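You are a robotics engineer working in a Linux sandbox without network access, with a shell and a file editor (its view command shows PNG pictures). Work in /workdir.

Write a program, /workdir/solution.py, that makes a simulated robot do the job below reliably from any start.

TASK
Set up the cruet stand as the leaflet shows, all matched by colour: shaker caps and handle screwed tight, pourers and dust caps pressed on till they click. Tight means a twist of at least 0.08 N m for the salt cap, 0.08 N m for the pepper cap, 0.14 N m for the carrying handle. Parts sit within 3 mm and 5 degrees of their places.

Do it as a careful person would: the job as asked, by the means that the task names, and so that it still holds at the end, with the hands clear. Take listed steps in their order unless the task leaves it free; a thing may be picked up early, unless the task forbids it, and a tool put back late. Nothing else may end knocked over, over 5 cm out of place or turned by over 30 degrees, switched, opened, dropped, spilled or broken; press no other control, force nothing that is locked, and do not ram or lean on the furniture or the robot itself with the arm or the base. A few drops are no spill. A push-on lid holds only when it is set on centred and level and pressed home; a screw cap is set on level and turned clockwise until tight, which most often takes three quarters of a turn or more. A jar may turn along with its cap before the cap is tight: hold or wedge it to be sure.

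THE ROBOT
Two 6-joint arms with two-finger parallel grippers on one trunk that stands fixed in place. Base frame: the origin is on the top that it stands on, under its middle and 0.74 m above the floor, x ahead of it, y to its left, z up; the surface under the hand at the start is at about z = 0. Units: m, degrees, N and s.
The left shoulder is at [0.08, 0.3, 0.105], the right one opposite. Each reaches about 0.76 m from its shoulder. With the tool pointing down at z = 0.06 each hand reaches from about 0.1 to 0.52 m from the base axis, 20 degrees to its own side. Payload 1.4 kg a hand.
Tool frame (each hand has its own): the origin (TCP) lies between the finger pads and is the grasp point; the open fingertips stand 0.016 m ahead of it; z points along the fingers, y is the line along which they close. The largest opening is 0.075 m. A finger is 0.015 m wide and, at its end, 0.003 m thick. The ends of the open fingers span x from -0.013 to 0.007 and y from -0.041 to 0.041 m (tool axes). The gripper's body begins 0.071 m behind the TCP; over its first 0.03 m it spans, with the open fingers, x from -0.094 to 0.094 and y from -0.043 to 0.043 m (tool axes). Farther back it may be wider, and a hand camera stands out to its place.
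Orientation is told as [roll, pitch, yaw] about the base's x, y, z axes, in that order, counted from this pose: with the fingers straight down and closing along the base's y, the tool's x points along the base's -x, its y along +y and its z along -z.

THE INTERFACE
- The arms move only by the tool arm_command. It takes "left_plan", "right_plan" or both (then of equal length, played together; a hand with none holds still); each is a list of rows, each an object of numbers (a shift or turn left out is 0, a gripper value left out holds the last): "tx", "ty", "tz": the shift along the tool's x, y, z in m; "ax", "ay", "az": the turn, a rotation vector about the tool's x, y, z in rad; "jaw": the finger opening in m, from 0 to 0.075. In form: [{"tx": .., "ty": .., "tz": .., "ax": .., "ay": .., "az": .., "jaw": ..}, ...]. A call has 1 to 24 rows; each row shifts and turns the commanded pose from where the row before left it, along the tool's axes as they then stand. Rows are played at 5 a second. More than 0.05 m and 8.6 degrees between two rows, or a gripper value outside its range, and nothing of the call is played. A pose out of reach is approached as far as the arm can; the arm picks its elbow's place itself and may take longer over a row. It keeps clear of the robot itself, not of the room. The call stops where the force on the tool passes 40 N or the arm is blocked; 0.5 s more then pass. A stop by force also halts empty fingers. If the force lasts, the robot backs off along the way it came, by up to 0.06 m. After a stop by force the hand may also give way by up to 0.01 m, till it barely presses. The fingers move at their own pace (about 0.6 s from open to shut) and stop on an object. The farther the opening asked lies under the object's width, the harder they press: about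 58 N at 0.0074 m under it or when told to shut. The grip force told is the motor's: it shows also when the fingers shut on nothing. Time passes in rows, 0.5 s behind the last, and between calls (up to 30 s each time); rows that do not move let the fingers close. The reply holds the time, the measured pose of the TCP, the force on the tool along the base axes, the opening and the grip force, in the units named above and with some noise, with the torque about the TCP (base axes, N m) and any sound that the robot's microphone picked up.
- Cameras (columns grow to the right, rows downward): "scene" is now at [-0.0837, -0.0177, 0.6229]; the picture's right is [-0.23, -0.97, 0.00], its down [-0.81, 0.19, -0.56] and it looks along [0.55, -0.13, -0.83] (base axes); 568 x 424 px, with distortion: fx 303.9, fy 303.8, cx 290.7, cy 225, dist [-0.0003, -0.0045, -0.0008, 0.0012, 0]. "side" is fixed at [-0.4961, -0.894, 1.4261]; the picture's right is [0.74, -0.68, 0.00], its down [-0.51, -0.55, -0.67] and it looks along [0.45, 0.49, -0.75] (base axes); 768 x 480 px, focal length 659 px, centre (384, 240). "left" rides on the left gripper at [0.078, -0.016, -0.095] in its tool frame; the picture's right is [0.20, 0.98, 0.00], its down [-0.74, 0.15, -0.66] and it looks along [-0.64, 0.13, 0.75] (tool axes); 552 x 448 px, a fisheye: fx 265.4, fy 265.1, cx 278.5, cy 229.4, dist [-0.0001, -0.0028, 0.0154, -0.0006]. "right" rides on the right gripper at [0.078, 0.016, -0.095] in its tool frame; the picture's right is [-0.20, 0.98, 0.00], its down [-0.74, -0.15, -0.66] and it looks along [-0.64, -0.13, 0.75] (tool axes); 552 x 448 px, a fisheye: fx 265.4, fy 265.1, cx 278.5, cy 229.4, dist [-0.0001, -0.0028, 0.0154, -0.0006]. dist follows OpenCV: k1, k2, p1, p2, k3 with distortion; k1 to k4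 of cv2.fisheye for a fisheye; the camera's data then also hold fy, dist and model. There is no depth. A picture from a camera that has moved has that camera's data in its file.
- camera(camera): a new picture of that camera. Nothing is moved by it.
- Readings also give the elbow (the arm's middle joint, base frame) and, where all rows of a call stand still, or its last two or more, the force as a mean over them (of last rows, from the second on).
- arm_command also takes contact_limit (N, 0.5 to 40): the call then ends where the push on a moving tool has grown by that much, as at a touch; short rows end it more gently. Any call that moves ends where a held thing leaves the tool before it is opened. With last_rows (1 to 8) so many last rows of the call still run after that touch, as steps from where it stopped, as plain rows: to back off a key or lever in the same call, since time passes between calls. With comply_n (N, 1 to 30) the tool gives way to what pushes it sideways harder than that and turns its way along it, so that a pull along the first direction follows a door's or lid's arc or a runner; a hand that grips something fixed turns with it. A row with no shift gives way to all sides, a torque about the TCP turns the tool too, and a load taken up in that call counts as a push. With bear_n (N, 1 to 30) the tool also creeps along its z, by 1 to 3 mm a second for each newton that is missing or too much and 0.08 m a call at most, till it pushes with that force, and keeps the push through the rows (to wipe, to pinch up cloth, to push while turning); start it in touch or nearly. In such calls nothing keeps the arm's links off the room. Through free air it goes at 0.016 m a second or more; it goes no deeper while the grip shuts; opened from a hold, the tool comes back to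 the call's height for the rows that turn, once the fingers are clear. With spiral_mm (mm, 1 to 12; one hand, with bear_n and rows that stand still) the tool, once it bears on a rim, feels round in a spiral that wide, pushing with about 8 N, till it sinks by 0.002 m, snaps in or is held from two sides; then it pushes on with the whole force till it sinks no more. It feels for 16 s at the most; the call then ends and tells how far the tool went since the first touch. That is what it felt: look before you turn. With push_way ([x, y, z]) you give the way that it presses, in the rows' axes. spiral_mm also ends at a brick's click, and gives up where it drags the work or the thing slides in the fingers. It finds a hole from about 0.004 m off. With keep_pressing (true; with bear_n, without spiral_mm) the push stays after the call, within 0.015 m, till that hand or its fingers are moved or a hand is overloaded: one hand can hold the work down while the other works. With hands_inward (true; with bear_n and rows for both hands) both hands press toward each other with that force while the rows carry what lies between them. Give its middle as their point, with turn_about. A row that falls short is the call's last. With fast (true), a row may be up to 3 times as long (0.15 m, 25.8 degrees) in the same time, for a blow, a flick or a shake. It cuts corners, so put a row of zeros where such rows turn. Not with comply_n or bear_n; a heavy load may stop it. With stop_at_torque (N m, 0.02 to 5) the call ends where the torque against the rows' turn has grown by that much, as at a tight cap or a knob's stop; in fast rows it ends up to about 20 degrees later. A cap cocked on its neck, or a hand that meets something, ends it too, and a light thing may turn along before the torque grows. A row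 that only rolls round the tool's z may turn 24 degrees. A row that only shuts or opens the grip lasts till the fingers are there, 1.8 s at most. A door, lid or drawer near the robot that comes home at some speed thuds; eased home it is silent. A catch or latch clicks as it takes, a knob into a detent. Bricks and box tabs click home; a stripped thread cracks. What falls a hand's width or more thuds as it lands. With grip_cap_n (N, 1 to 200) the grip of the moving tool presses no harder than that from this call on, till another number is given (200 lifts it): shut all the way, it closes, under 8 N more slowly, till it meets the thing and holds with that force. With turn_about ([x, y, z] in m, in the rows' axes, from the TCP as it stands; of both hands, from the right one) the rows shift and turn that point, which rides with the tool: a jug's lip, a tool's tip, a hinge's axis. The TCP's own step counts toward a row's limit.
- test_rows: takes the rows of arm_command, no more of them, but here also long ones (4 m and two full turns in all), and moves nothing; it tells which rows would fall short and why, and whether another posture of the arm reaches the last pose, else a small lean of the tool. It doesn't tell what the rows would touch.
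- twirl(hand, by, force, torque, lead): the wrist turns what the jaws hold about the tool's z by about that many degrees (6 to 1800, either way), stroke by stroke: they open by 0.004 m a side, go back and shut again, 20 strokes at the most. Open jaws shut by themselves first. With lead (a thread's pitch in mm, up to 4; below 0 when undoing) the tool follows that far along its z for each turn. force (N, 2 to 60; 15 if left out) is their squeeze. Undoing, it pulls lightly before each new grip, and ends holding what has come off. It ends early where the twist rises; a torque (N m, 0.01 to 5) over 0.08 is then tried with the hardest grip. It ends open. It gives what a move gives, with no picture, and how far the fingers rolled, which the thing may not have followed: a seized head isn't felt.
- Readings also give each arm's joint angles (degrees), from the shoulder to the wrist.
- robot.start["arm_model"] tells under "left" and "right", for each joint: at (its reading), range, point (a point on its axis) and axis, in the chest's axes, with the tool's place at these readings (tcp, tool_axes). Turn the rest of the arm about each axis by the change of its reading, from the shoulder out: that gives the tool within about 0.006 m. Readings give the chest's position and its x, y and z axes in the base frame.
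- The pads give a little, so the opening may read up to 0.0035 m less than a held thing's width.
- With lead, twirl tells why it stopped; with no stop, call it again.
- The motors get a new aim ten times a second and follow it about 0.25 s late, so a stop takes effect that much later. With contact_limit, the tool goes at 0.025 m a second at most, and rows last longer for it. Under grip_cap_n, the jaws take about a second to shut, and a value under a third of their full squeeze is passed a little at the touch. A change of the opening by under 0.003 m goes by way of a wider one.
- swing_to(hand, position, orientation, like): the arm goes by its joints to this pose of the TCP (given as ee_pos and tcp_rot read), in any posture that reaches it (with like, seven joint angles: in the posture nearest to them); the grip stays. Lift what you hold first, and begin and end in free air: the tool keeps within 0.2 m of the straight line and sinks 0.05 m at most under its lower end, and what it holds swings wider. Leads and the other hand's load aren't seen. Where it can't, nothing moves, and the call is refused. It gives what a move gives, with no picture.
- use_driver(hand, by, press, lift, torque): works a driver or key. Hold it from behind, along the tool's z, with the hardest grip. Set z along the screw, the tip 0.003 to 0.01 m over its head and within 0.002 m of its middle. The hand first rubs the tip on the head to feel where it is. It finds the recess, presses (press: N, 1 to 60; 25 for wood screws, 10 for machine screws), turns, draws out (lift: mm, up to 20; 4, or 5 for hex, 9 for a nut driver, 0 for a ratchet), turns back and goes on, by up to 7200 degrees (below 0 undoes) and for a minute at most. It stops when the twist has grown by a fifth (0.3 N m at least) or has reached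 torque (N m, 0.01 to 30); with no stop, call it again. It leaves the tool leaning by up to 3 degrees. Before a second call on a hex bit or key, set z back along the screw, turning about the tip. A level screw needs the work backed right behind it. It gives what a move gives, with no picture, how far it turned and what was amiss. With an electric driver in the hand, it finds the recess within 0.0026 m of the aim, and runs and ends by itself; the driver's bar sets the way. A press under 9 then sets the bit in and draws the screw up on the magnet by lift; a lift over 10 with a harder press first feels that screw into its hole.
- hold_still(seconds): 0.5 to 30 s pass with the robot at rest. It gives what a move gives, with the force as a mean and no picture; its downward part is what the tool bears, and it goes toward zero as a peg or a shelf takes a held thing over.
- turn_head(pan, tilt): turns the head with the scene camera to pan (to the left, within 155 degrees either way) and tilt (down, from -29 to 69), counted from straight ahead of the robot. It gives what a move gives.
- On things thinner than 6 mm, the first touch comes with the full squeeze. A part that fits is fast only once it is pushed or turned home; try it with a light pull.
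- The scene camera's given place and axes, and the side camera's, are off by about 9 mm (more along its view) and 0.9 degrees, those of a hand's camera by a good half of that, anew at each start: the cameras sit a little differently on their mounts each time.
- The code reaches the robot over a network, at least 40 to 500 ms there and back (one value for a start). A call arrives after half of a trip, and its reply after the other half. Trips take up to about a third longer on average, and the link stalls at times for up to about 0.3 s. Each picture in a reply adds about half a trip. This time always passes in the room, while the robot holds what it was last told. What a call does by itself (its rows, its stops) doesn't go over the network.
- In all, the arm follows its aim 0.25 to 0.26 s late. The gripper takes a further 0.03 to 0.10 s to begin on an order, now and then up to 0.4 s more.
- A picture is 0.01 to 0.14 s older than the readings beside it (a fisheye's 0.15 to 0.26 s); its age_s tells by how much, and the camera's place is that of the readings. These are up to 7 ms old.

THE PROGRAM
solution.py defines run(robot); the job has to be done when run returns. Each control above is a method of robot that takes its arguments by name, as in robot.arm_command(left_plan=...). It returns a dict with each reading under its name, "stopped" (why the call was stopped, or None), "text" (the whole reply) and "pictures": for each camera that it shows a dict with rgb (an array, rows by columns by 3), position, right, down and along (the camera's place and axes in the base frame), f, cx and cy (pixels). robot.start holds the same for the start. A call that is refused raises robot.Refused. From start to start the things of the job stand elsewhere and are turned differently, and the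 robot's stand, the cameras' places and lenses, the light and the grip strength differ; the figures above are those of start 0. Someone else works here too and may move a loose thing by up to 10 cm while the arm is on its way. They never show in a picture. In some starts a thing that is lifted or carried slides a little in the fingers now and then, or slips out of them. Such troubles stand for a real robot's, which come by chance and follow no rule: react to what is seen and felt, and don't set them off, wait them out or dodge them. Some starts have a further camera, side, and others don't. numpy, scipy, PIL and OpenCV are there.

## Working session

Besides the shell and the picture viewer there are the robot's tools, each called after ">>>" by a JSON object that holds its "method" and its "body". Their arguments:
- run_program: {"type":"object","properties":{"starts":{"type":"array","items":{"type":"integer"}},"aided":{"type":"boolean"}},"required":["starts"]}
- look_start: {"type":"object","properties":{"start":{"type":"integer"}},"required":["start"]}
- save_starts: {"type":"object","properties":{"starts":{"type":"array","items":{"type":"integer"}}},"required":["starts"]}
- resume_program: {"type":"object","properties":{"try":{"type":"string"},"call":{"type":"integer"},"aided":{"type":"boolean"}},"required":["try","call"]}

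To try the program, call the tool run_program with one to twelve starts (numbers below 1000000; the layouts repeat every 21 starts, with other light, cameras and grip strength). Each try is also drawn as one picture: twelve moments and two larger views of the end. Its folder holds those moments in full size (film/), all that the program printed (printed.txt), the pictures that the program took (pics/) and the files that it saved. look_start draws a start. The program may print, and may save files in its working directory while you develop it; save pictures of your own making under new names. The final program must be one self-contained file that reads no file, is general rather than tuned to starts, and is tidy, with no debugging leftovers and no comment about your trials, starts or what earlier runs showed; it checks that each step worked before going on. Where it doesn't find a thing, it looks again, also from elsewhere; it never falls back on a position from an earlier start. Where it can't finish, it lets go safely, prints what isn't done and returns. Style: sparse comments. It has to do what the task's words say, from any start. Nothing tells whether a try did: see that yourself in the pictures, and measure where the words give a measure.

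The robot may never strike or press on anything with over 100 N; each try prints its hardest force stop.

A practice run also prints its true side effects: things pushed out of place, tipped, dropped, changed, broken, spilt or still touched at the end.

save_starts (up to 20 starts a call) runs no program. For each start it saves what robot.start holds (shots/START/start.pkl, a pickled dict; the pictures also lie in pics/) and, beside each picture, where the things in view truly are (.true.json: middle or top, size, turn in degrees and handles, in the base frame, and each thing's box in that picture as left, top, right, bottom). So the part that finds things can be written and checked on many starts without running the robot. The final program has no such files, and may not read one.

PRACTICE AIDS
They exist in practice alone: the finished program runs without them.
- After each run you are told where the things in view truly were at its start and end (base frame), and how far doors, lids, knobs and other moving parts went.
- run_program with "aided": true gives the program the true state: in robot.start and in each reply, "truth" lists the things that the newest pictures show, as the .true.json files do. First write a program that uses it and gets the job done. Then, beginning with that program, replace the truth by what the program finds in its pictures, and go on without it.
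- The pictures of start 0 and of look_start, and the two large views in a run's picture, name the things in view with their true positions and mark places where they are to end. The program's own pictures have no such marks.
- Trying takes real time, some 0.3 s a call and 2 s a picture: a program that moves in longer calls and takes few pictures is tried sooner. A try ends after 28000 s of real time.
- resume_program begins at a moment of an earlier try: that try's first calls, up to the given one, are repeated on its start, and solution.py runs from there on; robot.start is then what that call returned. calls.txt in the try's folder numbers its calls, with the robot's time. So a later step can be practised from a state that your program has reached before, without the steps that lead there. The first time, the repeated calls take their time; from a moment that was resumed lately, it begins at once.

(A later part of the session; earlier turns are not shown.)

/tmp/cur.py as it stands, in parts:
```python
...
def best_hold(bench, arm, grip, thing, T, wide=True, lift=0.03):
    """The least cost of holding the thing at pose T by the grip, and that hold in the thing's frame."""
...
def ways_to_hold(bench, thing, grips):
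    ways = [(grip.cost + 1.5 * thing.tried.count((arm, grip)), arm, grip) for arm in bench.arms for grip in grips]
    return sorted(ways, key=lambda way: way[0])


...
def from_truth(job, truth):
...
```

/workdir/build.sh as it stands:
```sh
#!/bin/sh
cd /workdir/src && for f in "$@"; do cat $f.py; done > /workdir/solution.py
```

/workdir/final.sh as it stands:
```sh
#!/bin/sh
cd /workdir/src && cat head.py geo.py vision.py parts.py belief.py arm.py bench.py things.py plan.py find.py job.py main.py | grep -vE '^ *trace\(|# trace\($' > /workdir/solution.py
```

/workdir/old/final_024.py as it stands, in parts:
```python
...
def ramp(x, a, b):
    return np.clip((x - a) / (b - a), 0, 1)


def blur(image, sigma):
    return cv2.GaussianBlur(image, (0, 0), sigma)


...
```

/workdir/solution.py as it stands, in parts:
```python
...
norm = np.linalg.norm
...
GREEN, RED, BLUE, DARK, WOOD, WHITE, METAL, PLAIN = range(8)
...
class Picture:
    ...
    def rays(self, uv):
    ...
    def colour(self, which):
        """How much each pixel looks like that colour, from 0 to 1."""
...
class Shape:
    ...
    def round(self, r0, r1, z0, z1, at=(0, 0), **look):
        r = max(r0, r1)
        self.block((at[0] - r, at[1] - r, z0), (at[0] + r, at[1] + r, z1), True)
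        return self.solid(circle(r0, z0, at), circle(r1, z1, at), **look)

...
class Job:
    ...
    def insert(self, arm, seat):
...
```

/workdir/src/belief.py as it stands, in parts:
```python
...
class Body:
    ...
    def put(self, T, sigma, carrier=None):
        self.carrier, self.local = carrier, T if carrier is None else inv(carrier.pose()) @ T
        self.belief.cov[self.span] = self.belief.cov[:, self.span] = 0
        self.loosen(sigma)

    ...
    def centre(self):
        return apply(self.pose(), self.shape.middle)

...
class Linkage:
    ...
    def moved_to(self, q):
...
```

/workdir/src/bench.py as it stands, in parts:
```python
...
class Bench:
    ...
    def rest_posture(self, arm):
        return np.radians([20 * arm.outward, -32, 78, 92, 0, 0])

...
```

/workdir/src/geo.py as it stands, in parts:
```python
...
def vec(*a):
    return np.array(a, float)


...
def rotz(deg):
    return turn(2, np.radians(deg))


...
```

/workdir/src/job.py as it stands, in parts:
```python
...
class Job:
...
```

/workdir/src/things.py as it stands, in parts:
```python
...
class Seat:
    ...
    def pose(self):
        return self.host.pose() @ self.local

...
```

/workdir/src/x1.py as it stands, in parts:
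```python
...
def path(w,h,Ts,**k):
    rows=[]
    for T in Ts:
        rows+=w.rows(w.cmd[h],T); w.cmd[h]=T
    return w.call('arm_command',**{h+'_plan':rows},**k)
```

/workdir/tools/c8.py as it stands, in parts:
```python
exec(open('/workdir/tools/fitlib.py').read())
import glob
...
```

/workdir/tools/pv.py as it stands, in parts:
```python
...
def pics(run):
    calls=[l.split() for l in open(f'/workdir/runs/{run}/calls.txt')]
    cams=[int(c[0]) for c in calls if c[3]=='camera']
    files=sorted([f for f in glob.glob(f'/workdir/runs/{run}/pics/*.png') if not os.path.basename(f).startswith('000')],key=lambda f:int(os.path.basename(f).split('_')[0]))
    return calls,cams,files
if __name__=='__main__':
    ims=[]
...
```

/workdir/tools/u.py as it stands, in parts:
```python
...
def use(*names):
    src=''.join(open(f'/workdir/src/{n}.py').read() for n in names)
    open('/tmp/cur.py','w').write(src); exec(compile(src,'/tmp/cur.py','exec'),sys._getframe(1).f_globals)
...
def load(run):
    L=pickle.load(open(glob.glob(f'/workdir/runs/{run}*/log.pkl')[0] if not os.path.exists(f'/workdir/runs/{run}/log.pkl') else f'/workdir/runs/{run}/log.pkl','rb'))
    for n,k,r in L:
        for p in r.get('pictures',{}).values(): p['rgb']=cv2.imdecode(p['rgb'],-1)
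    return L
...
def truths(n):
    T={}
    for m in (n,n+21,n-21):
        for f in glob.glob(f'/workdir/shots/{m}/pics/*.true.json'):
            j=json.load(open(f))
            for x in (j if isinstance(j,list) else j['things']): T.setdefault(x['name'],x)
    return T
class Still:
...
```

View /workdir/out/m.png

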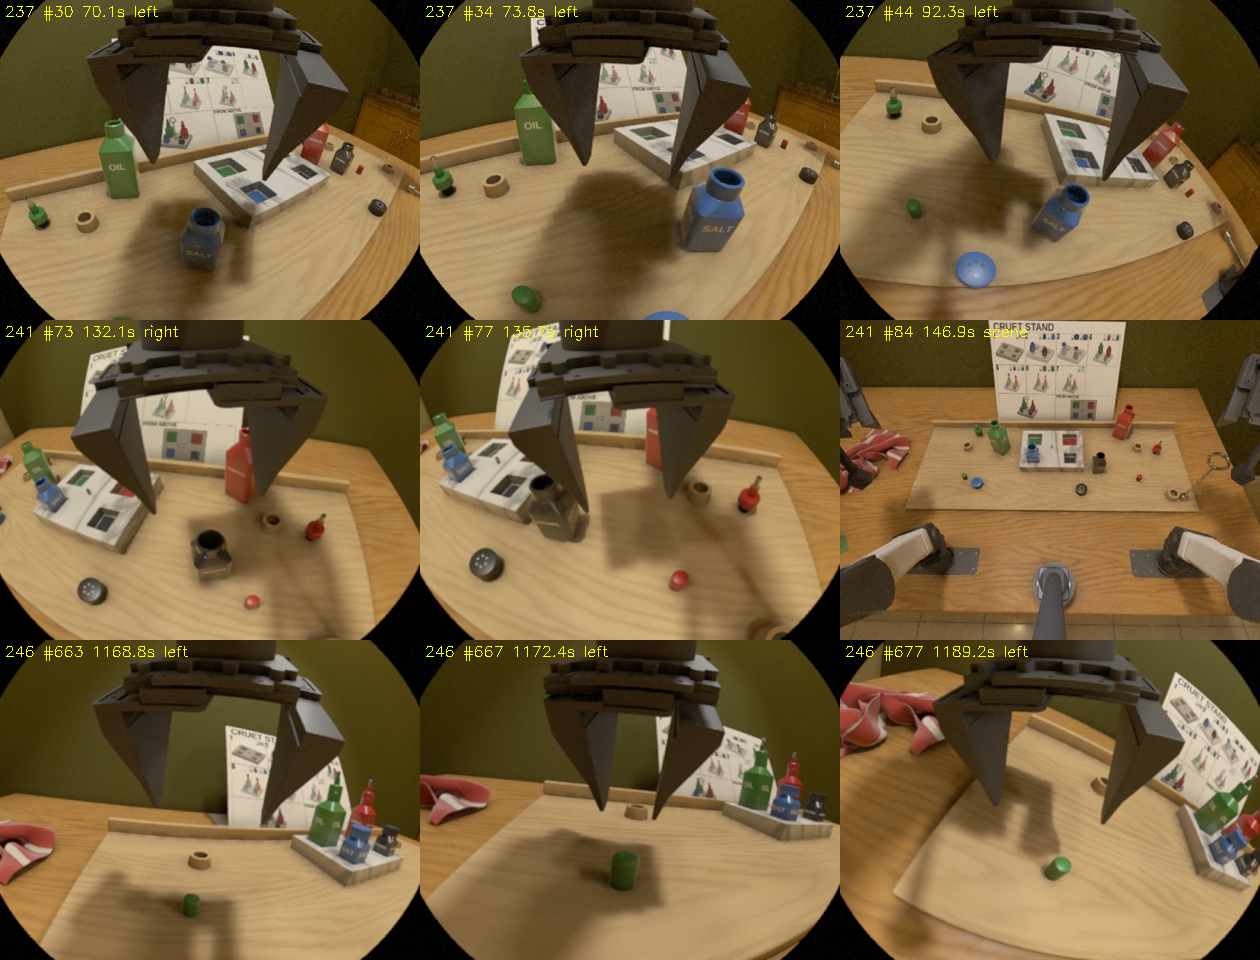

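```bash
cd /workdir; python3 - <<'E'
import sys,json; sys.path.insert(0,'/workdir/tools')
from pv import *
exec(open('/workdir/solution.py').read())
calls,cams,files=pics('024_start246')
for c in (660,664,674):
    f=files[cams.index(c)]; d=json.load(open(f[:-3]+'json')); d['rgb']=cv2.imread(f)[...,::-1]; p=Picture(d)
    g=p.colour(GREEN); rays=p.rays(np.stack(np.meshgrid(np.arange(g.shape[1]),np.arange(g.shape[0])),-1))@p.given[:3,:3].T
    P=p.given[:3,3]+rays*((0.023-p.given[2,3])/rays[...,2:]); m=(g>.6)&(norm(P[...,:2]-(0.33,0.23),axis=-1)<.11)
    print(c,f.split('/')[-1],m.sum(),P[m].mean(0).round(3) if m.any() else None)
calls,cams,files=pics('024_start246'); 
for c in (cams[2],cams[cams.index(660)-2]): print(c,files[cams.index(c)].split('/')[-1])
f=files[2]; d=json.load(open(f[:-3]+'json')); d['rgb']=cv2.imread(f)[...,::-1]; p=Picture(d); g=p.colour(GREEN); rays=p.rays(np.stack(np.meshgrid(np.arange(g.shape[1]),np.arange(g.shape[0])),-1))@p.given[:3,:3].T
P=p.given[:3,3]+rays*((0.023-p.given[2,3])/rays[...,2:]); m=(g>.6)&(norm(P[...,:2]-(0.33,0.23),axis=-1)<.08); print('first',m.sum(),P[m].mean(0).round(3))
E
python3 tools/pv.py 3 r024_start248 78 82 92 285 289 291 293 302 304 r024_start242 726 730 734
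```

```text
660 709_left.png 3406 [0.265 0.199 0.023]
664 713_scene.png 45 [0.317 0.217 0.023]
674 723_scene.png 41 [0.258 0.236 0.023]
10 012_scene.png
653 702_left.png
first 41 [0.319 0.217 0.023]
```

View /workdir/out/m.png

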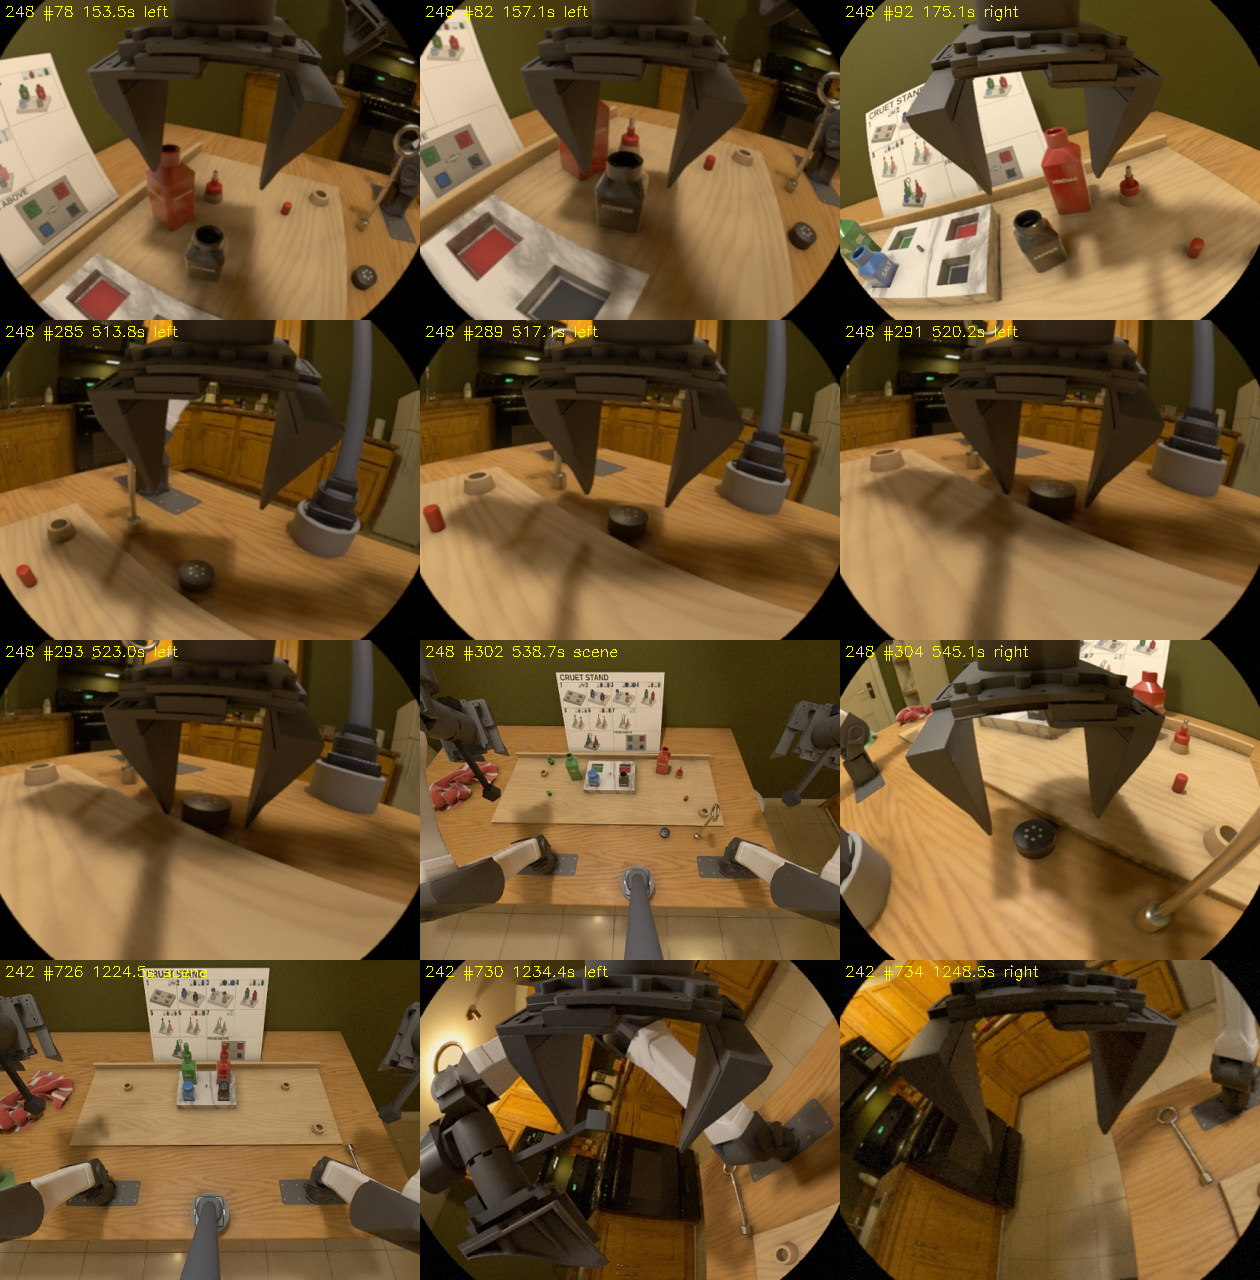

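```bash
cd /workdir; cat tools/p1.py; python3 - <<'E'
import sys,json; sys.path.insert(0,'/workdir/tools')
from pv import *
calls,cams,files=pics('024_start248')
ims=[]
for c in (79,90):
    im=cv2.imread(files[cams.index(c)]); print(files[cams.index(c)],im.shape)
    ims.append(cv2.resize((255*(im[90:230,240:440]/255.)**.75).astype(np.uint8),None,fx=3,fy=3,interpolation=cv2.INTER_CUBIC))
cv2.imwrite('/workdir/out/m.png',np.hstack(ims))
E
```

```text
import os
os.environ['OPENBLAS_NUM_THREADS']='1'
from u import *
use('geo','vision','parts','belief','arm','bench','things','plan','find','job','dev')
for n in map(int,sys.argv[1:]):
    job=Job(Still(n)); b=job.bench; b.ceiling=0; from_truth(job,truths(n)); out=[]; t0=time.time()
    for a in b.arms: a.moved_to(b.rest_posture(a))
    for s in job.seats:
        t=s.thing
        for k in range(5):
            p=plan_grasp(b,t,t.grips,s.pose(),s.depth+.02)
            if p: break
            t1=time.time()
            try: arm,grip,hold,place=plan_regrasp(b,t,s.pose(),s.depth+.02)
            except Trouble: break
            out.append(f"({arm.side[0]}{grip.lean}>{place[:2,3]} t{tilt_of(place):.0f} {time.time()-t1:.0f}s)"); t.put(place,np.zeros(6),b.board)
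        out.append(f"{p[0].side[0]}{p[1].lean}/{p[1].height*1000:.0f}" if p else 'NONE')
        s.thing.put(s.pose(),np.zeros(6),s.host)
        if s.pitch:
            a,g,h,ang=plan_stroke(b,s,SEATED_GRIPS[t.kind]); out.append(f"[{a.side[0]}{g.lean}/{g.height*1000:.0f}:{ang}]")
        if t.kind=='pourer':
            p=plan_grasp(b,t,SEATED_GRIPS['pourer']); out.append(f"[{p[0].side[0]}{p[1].lean}]" if p else '[NONE]')
    r=[]
    for yaw in range(0,180,15) if os.environ.get("RING") else ():
        t.put(s.pose()@rotation(yaw),np.zeros(6),s.host)
        try: a,g,h,ang=plan_stroke(b,s,RING_GRIPS); r.append(f"{a.side[0]}{g.lean}:{ang}")
        except Trouble: r.append('NONE')
    print(n,' '.join(out),'%.1fs'%(time.time()-t0)); r and print("    ring",*r)
/workdir/runs/024_start248/pics/100_scene.png (424, 568, 3)
/workdir/runs/024_start248/pics/112_scene.png (424, 568, 3)
```

View /workdir/out/m.png

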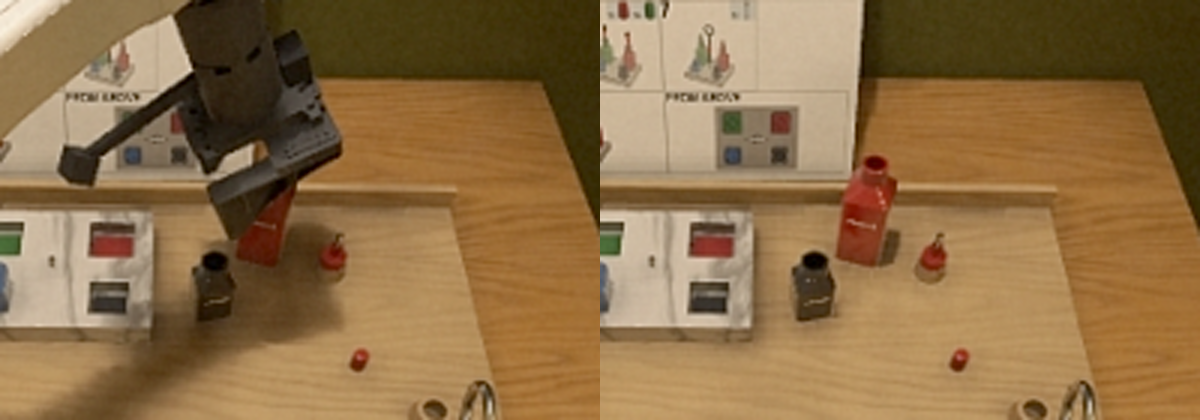

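```bash
cd /workdir; cat > tools/dk.py <<'E'
import sys,json; sys.path.insert(0,'/workdir/tools')
from pv import *
from u import load
src=open('/workdir/old/final_024.py').read(); exec(src)
def parts(rgb):
    p=blur(np.ascontiguousarray(rgb[:,:,:3]).astype(np.float32),0.7); r,g,b=cv2.split(np.log(p+8))
    hue,cold,light=1.5*g-r-0.5*b,b-r,np.maximum(np.maximum(r,g),b); light=light-np.percentile(light[::4,::4],80)
    green,red=ramp(hue,0.06,0.22),ramp(-hue,0.14,0.32); grey=(1-green)*(1-red)*ramp(cold,0.25,0.0)
    return hue,cold,light,grey
def maps(rgb):
    hue,cold,light,grey=parts(rgb); base=light+0.5*np.clip(-cold-0.3,0,0.6)
    return grey*ramp(base,-0.25,-0.65),grey*ramp(base+1.5*np.clip(-cold-0.9,0,1),-0.25,-0.65)
if __name__=='__main__':
    rows=[]
    for run,c,(x,y) in (('024_start248',82,(262,270)),('024_start248',293,(272,240)),('024_start241',88,None),('024_start241',91,None),('024_start241',93,None)):
        calls,cams,files=pics(run); f=files[cams.index(c)]; rgb=cv2.imread(f)[::-1,::-1,::-1]; a,b=maps(rgb)
        if x is None: pass
        ims=[(255*(rgb[...,::-1]/255.)**.75).astype(np.uint8)]+[cv2.cvtColor((255*m).astype(np.uint8),cv2.COLOR_GRAY2BGR) for m in (a,b)]
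        rows.append(np.vstack([cv2.resize(i,(300,244),interpolation=cv2.INTER_AREA) for i in ims]))
        if (x,y)!=(0,0):
            h,cold,light,grey=parts(rgb); s=np.s_[y-8:y+8,x-12:x+12]; print(run,c,'rgb',rgb[s].mean((0,1)).round(),'hue %.2f cold %.2f light %.2f grey %.2f old %.2f new %.2f'%tuple(v[s].mean() for v in (h,cold,light,grey,a,b)))
    cv2.imwrite('/workdir/out/m.png',np.hstack(rows))
E
sed -i 's/,None)/,(0,0))/g' tools/dk.py; python3 tools/dk.py
```

```text
024_start248 82 rgb [30. 23. 15.] hue -0.02 cold -0.53 light -1.45 grey 1.00 old 1.00 new 1.00
024_start248 293 rgb [32. 24. 14.] hue -0.12 cold -0.65 light -1.59 grey 0.74 old 0.69 new 0.69
```

View /workdir/out/m.png

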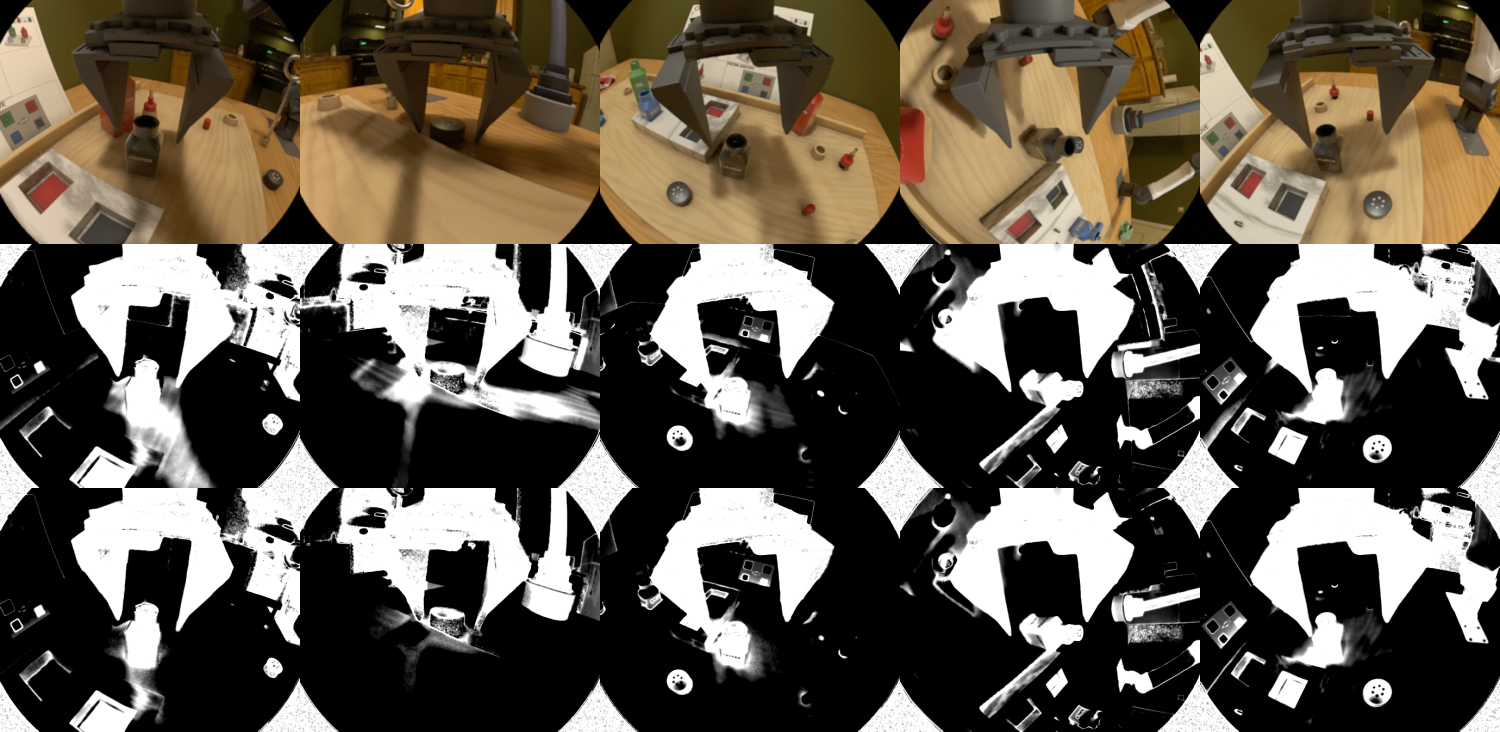

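```bash
cd /workdir/tools; cat > p9.py <<'E'
"""p9.py N COUNT SHIFT_MM: how often is there a way to the lying handle when its pose and the arms' errors vary"""
import os
os.environ['OPENBLAS_NUM_THREADS']='1'
from u import *
use('geo','vision','parts','belief','arm','bench','things','plan','find','job','dev')
n,count,shift=map(int,sys.argv[1:4]); rng=np.random.default_rng(1)
job=Job(Still(n)); b=job.bench; b.ceiling=0; from_truth(job,truths(n))
for a in b.arms: a.moved_to(b.rest_posture(a))
for s in job.seats[:-1]: s.thing.put(s.pose(),np.zeros(6),s.host)
s=job.seats[-1]; t=s.thing; T0=t.pose(); c=t.centre()
for k in range(count):
    d=np.r_[rng.normal(0,shift/1000,2),rng.normal(0,.001)]*(k>0); yaw=rng.normal(0,2)*(k>0)
    t.put(pose(c+d,rotz(yaw))@pose(-c)@T0,np.zeros(6),b.board)
    for a in b.arms: a.errors=np.r_[np.radians(vec(.7,.7,.7,2,2,2))*rng.normal(size=6),np.zeros(18)]*(k>0); a.cached=None
    ok=[]
    for cost,arm,grip in ways_to_hold(b,t,t.grips):
        p=best_hold(b,arm,grip,t,t.pose())[0]
        if p<np.inf: ok.append(f"{arm.side[0]}{grip.lean}/{grip.height*1000:.0f}:{cost+p:.1f}")
    print(n,(d*1000).round(),'%.0f'%yaw,len(ok),*ok[:9],flush=True)
E
(python3 p9.py 11 14 6 > /tmp/a.txt; python3 p9.py 2 5 6 >> /tmp/a.txt) & python3 p9.py 6 14 6 > /tmp/b.txt; wait; cat /tmp/a.txt /tmp/b.txt | cut -c1-170
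```

```text
11 [0. 0. 0.] -0 13 r90/100:1.8 r90/80:2.1 r80/65:2.2 r90/65:2.3 r80/50:2.5 r90/50:2.6 r-90/100:4.5 r-90/80:4.7 r-90/65:5.0
11 [ 0. -2. -1.] -1 15 r70/100:2.0 r80/100:1.9 r90/100:1.9 r90/80:2.6 r90/65:2.4 r80/50:2.6 r90/50:2.6 r-90/100:4.4 r-90/80:4.7
11 [-2. 12.  1.] 1 10 r90/100:2.5 r90/80:2.9 r90/65:2.4 r90/50:2.6 r-90/100:5.2 r-90/80:5.1 r-90/65:5.0 r-90/50:5.2 r90/35:5.6
11 [4. 5. 0.] -2 13 r90/100:1.8 r80/80:2.0 r90/80:2.0 r80/65:2.2 r90/65:2.3 r80/50:2.5 r90/50:2.6 r-90/100:4.5 r-90/80:4.7
11 [ 1. -3.  0.] 2 13 r90/100:1.8 r80/80:2.0 r90/80:2.0 r80/65:2.2 r90/65:2.3 r80/50:2.5 r90/50:2.6 r-90/100:4.6 r-90/80:4.7
11 [ 5.  1. -2.] -2 7 r90/50:2.8 r-90/100:4.6 r-90/80:4.7 r-90/65:4.9 r-90/50:5.2 r90/35:5.7 r-90/35:9.1
11 [-1.  0. -1.] 1 15 r80/100:2.4 r90/100:2.0 r80/80:2.7 r90/80:2.4 r90/65:2.4 r90/50:2.7 r-90/100:4.4 r-90/80:4.7 r-90/65:5.0
11 [-1.  5.  0.] 0 15 r90/100:1.8 r90/80:2.1 r80/65:2.2 r70/50:2.5 r90/65:2.3 r80/50:2.5 r90/50:2.6 r-90/100:4.4 r-90/80:4.7
11 [-5. -3. -0.] 1 20 r90/85:1.4 r70/100:2.2 r80/100:1.9 r90/100:1.9 r80/80:2.5 r90/80:2.1 r80/65:2.3 r90/65:2.4 r80/50:2.5
11 [ 3. -3. -0.] 1 13 r90/80:2.1 r80/65:2.3 r90/65:2.4 r80/50:2.5 r90/50:2.6 r-90/100:4.4 r-90/80:4.7 r-90/65:5.0 r-90/50:5.2
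11 [ 5. -1. -1.] 0 12 r90/80:2.1 r90/65:2.4 r80/50:2.6 r90/50:2.7 r-90/100:4.4 r-90/80:4.7 r-90/65:5.0 r-90/50:5.2 r90/35:5.6
11 [-3. -7.  1.] 3 18 r90/100:1.7 r80/80:1.9 r70/65:2.1 r90/80:2.0 r80/65:2.2 r70/50:2.3 r90/65:2.3 r80/50:2.4 r90/50:2.6
11 [  6. -16.   0.] -3 21 r90/85:1.1 r70/100:2.0 r80/100:1.6 r90/100:1.6 r80/80:1.8 r90/80:2.0 r80/65:2.1 r70/50:2.4 r90/65:2.3
11 [-6. -2.  1.] -1 21 r90/100:1.4 r90/85:1.5 r80/100:2.3 r90/100:1.8 r80/80:1.9 r90/80:2.0 r80/65:2.2 r70/50:2.4 r90/65:2.3
2 [0. 0. 0.] -0 6 r-90/100:4.3 r-90/80:4.6 r-90/65:4.9 r-90/50:5.2 r-90/125:8.7 r-90/35:9.0
2 [ 0. -2. -1.] -1 6 r-90/100:4.3 r-90/80:4.6 r-90/65:4.9 r-90/50:5.2 r-90/125:8.8 r-90/35:9.0
2 [-2. 12.  1.] 1 6 r-90/100:4.3 r-90/80:4.6 r-90/65:4.9 r-90/50:5.1 r-90/125:8.7 r-90/35:9.0
2 [4. 5. 0.] -2 6 r-90/100:4.3 r-90/80:4.6 r-90/65:4.9 r-90/50:5.2 r-90/125:8.7 r-90/35:9.0
2 [ 1. -3.  0.] 2 6 r-90/100:4.3 r-90/80:4.6 r-90/65:4.9 r-90/50:5.1 r-90/125:8.7 r-90/35:9.0
6 [0. 0. 0.] -0 9 r90/80:2.9 r90/65:3.2 r90/50:3.4 r-90/80:5.6 r-90/65:5.5 r-90/50:5.4 r90/35:6.1 r110/35:7.1 r-90/35:9.1
6 [ 0. -2. -1.] -1 9 r90/65:3.1 r90/50:2.9 r-90/80:4.9 r-90/65:5.2 r90/125:5.8 r-90/50:5.4 r90/35:5.7 r110/35:7.0 r-90/35:9.1
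6 [-2. 12.  1.] 1 2 r110/35:8.1 r-90/35:10.1
6 [4. 5. 0.] -2 4 r90/125:7.9 r-90/50:6.2 r110/35:7.2 r-90/35:9.8
6 [ 1. -3.  0.] 2 2 r110/35:7.5 r-90/35:9.1
6 [ 5.  1. -2.] -2 3 r90/125:6.3 r-90/50:5.7 r-90/35:9.4
6 [-1.  0. -1.] 1 5 r90/50:2.7 r90/125:6.5 r-90/50:5.5 r90/35:5.7 r-90/35:9.1
6 [-1.  5.  0.] 0 8 r90/100:3.4 r90/80:3.1 r90/65:3.1 r90/50:3.1 r-90/50:5.9 r90/35:5.9 r110/35:7.2 r-90/35:9.4
6 [-5. -3. -0.] 1 12 r90/80:2.1 r80/65:2.3 r90/65:2.3 r80/50:2.7 r90/50:2.6 r-90/80:4.9 r-90/65:5.1 r90/125:6.1 r-90/50:5.3
6 [ 3. -3. -0.] 1 11 r90/80:2.2 r80/65:2.9 r90/65:2.8 r80/50:3.2 r90/50:3.0 r-90/65:5.7 r90/125:6.1 r-90/50:5.4 r90/35:5.8
6 [ 5. -1. -1.] 0 12 r70/100:2.0 r90/80:2.1 r90/65:2.4 r80/50:2.8 r90/50:2.7 r-90/80:5.6 r-90/65:5.6 r90/125:5.8 r-90/50:5.4
6 [-3. -7.  1.] 3 12 r90/100:1.9 r80/80:2.3 r90/80:2.3 r90/65:2.8 r80/50:3.3 r90/50:2.8 r-90/80:5.4 r-90/65:5.2 r-90/50:5.3
6 [  6. -16.   0.] -3 23 r90/85:1.3 r70/100:2.0 r80/100:1.4 r70/80:1.6 r90/100:1.6 r80/80:1.8 r70/65:2.4 r90/80:2.0 r80/65:2.2
6 [-6. -2.  1.] -1 15 r90/100:1.8 r80/80:1.9 r90/80:2.0 r80/65:2.4 r90/65:2.3 r80/50:2.8 r90/50:2.6 r-90/100:4.6 r-90/80:4.8
```

```bash
cd /workdir
./build.sh geo vision parts belief arm bench things plan find job dev main; python3 -m py_compile solution.py && echo built; rm -rf __pycache__
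```

```text
built
```

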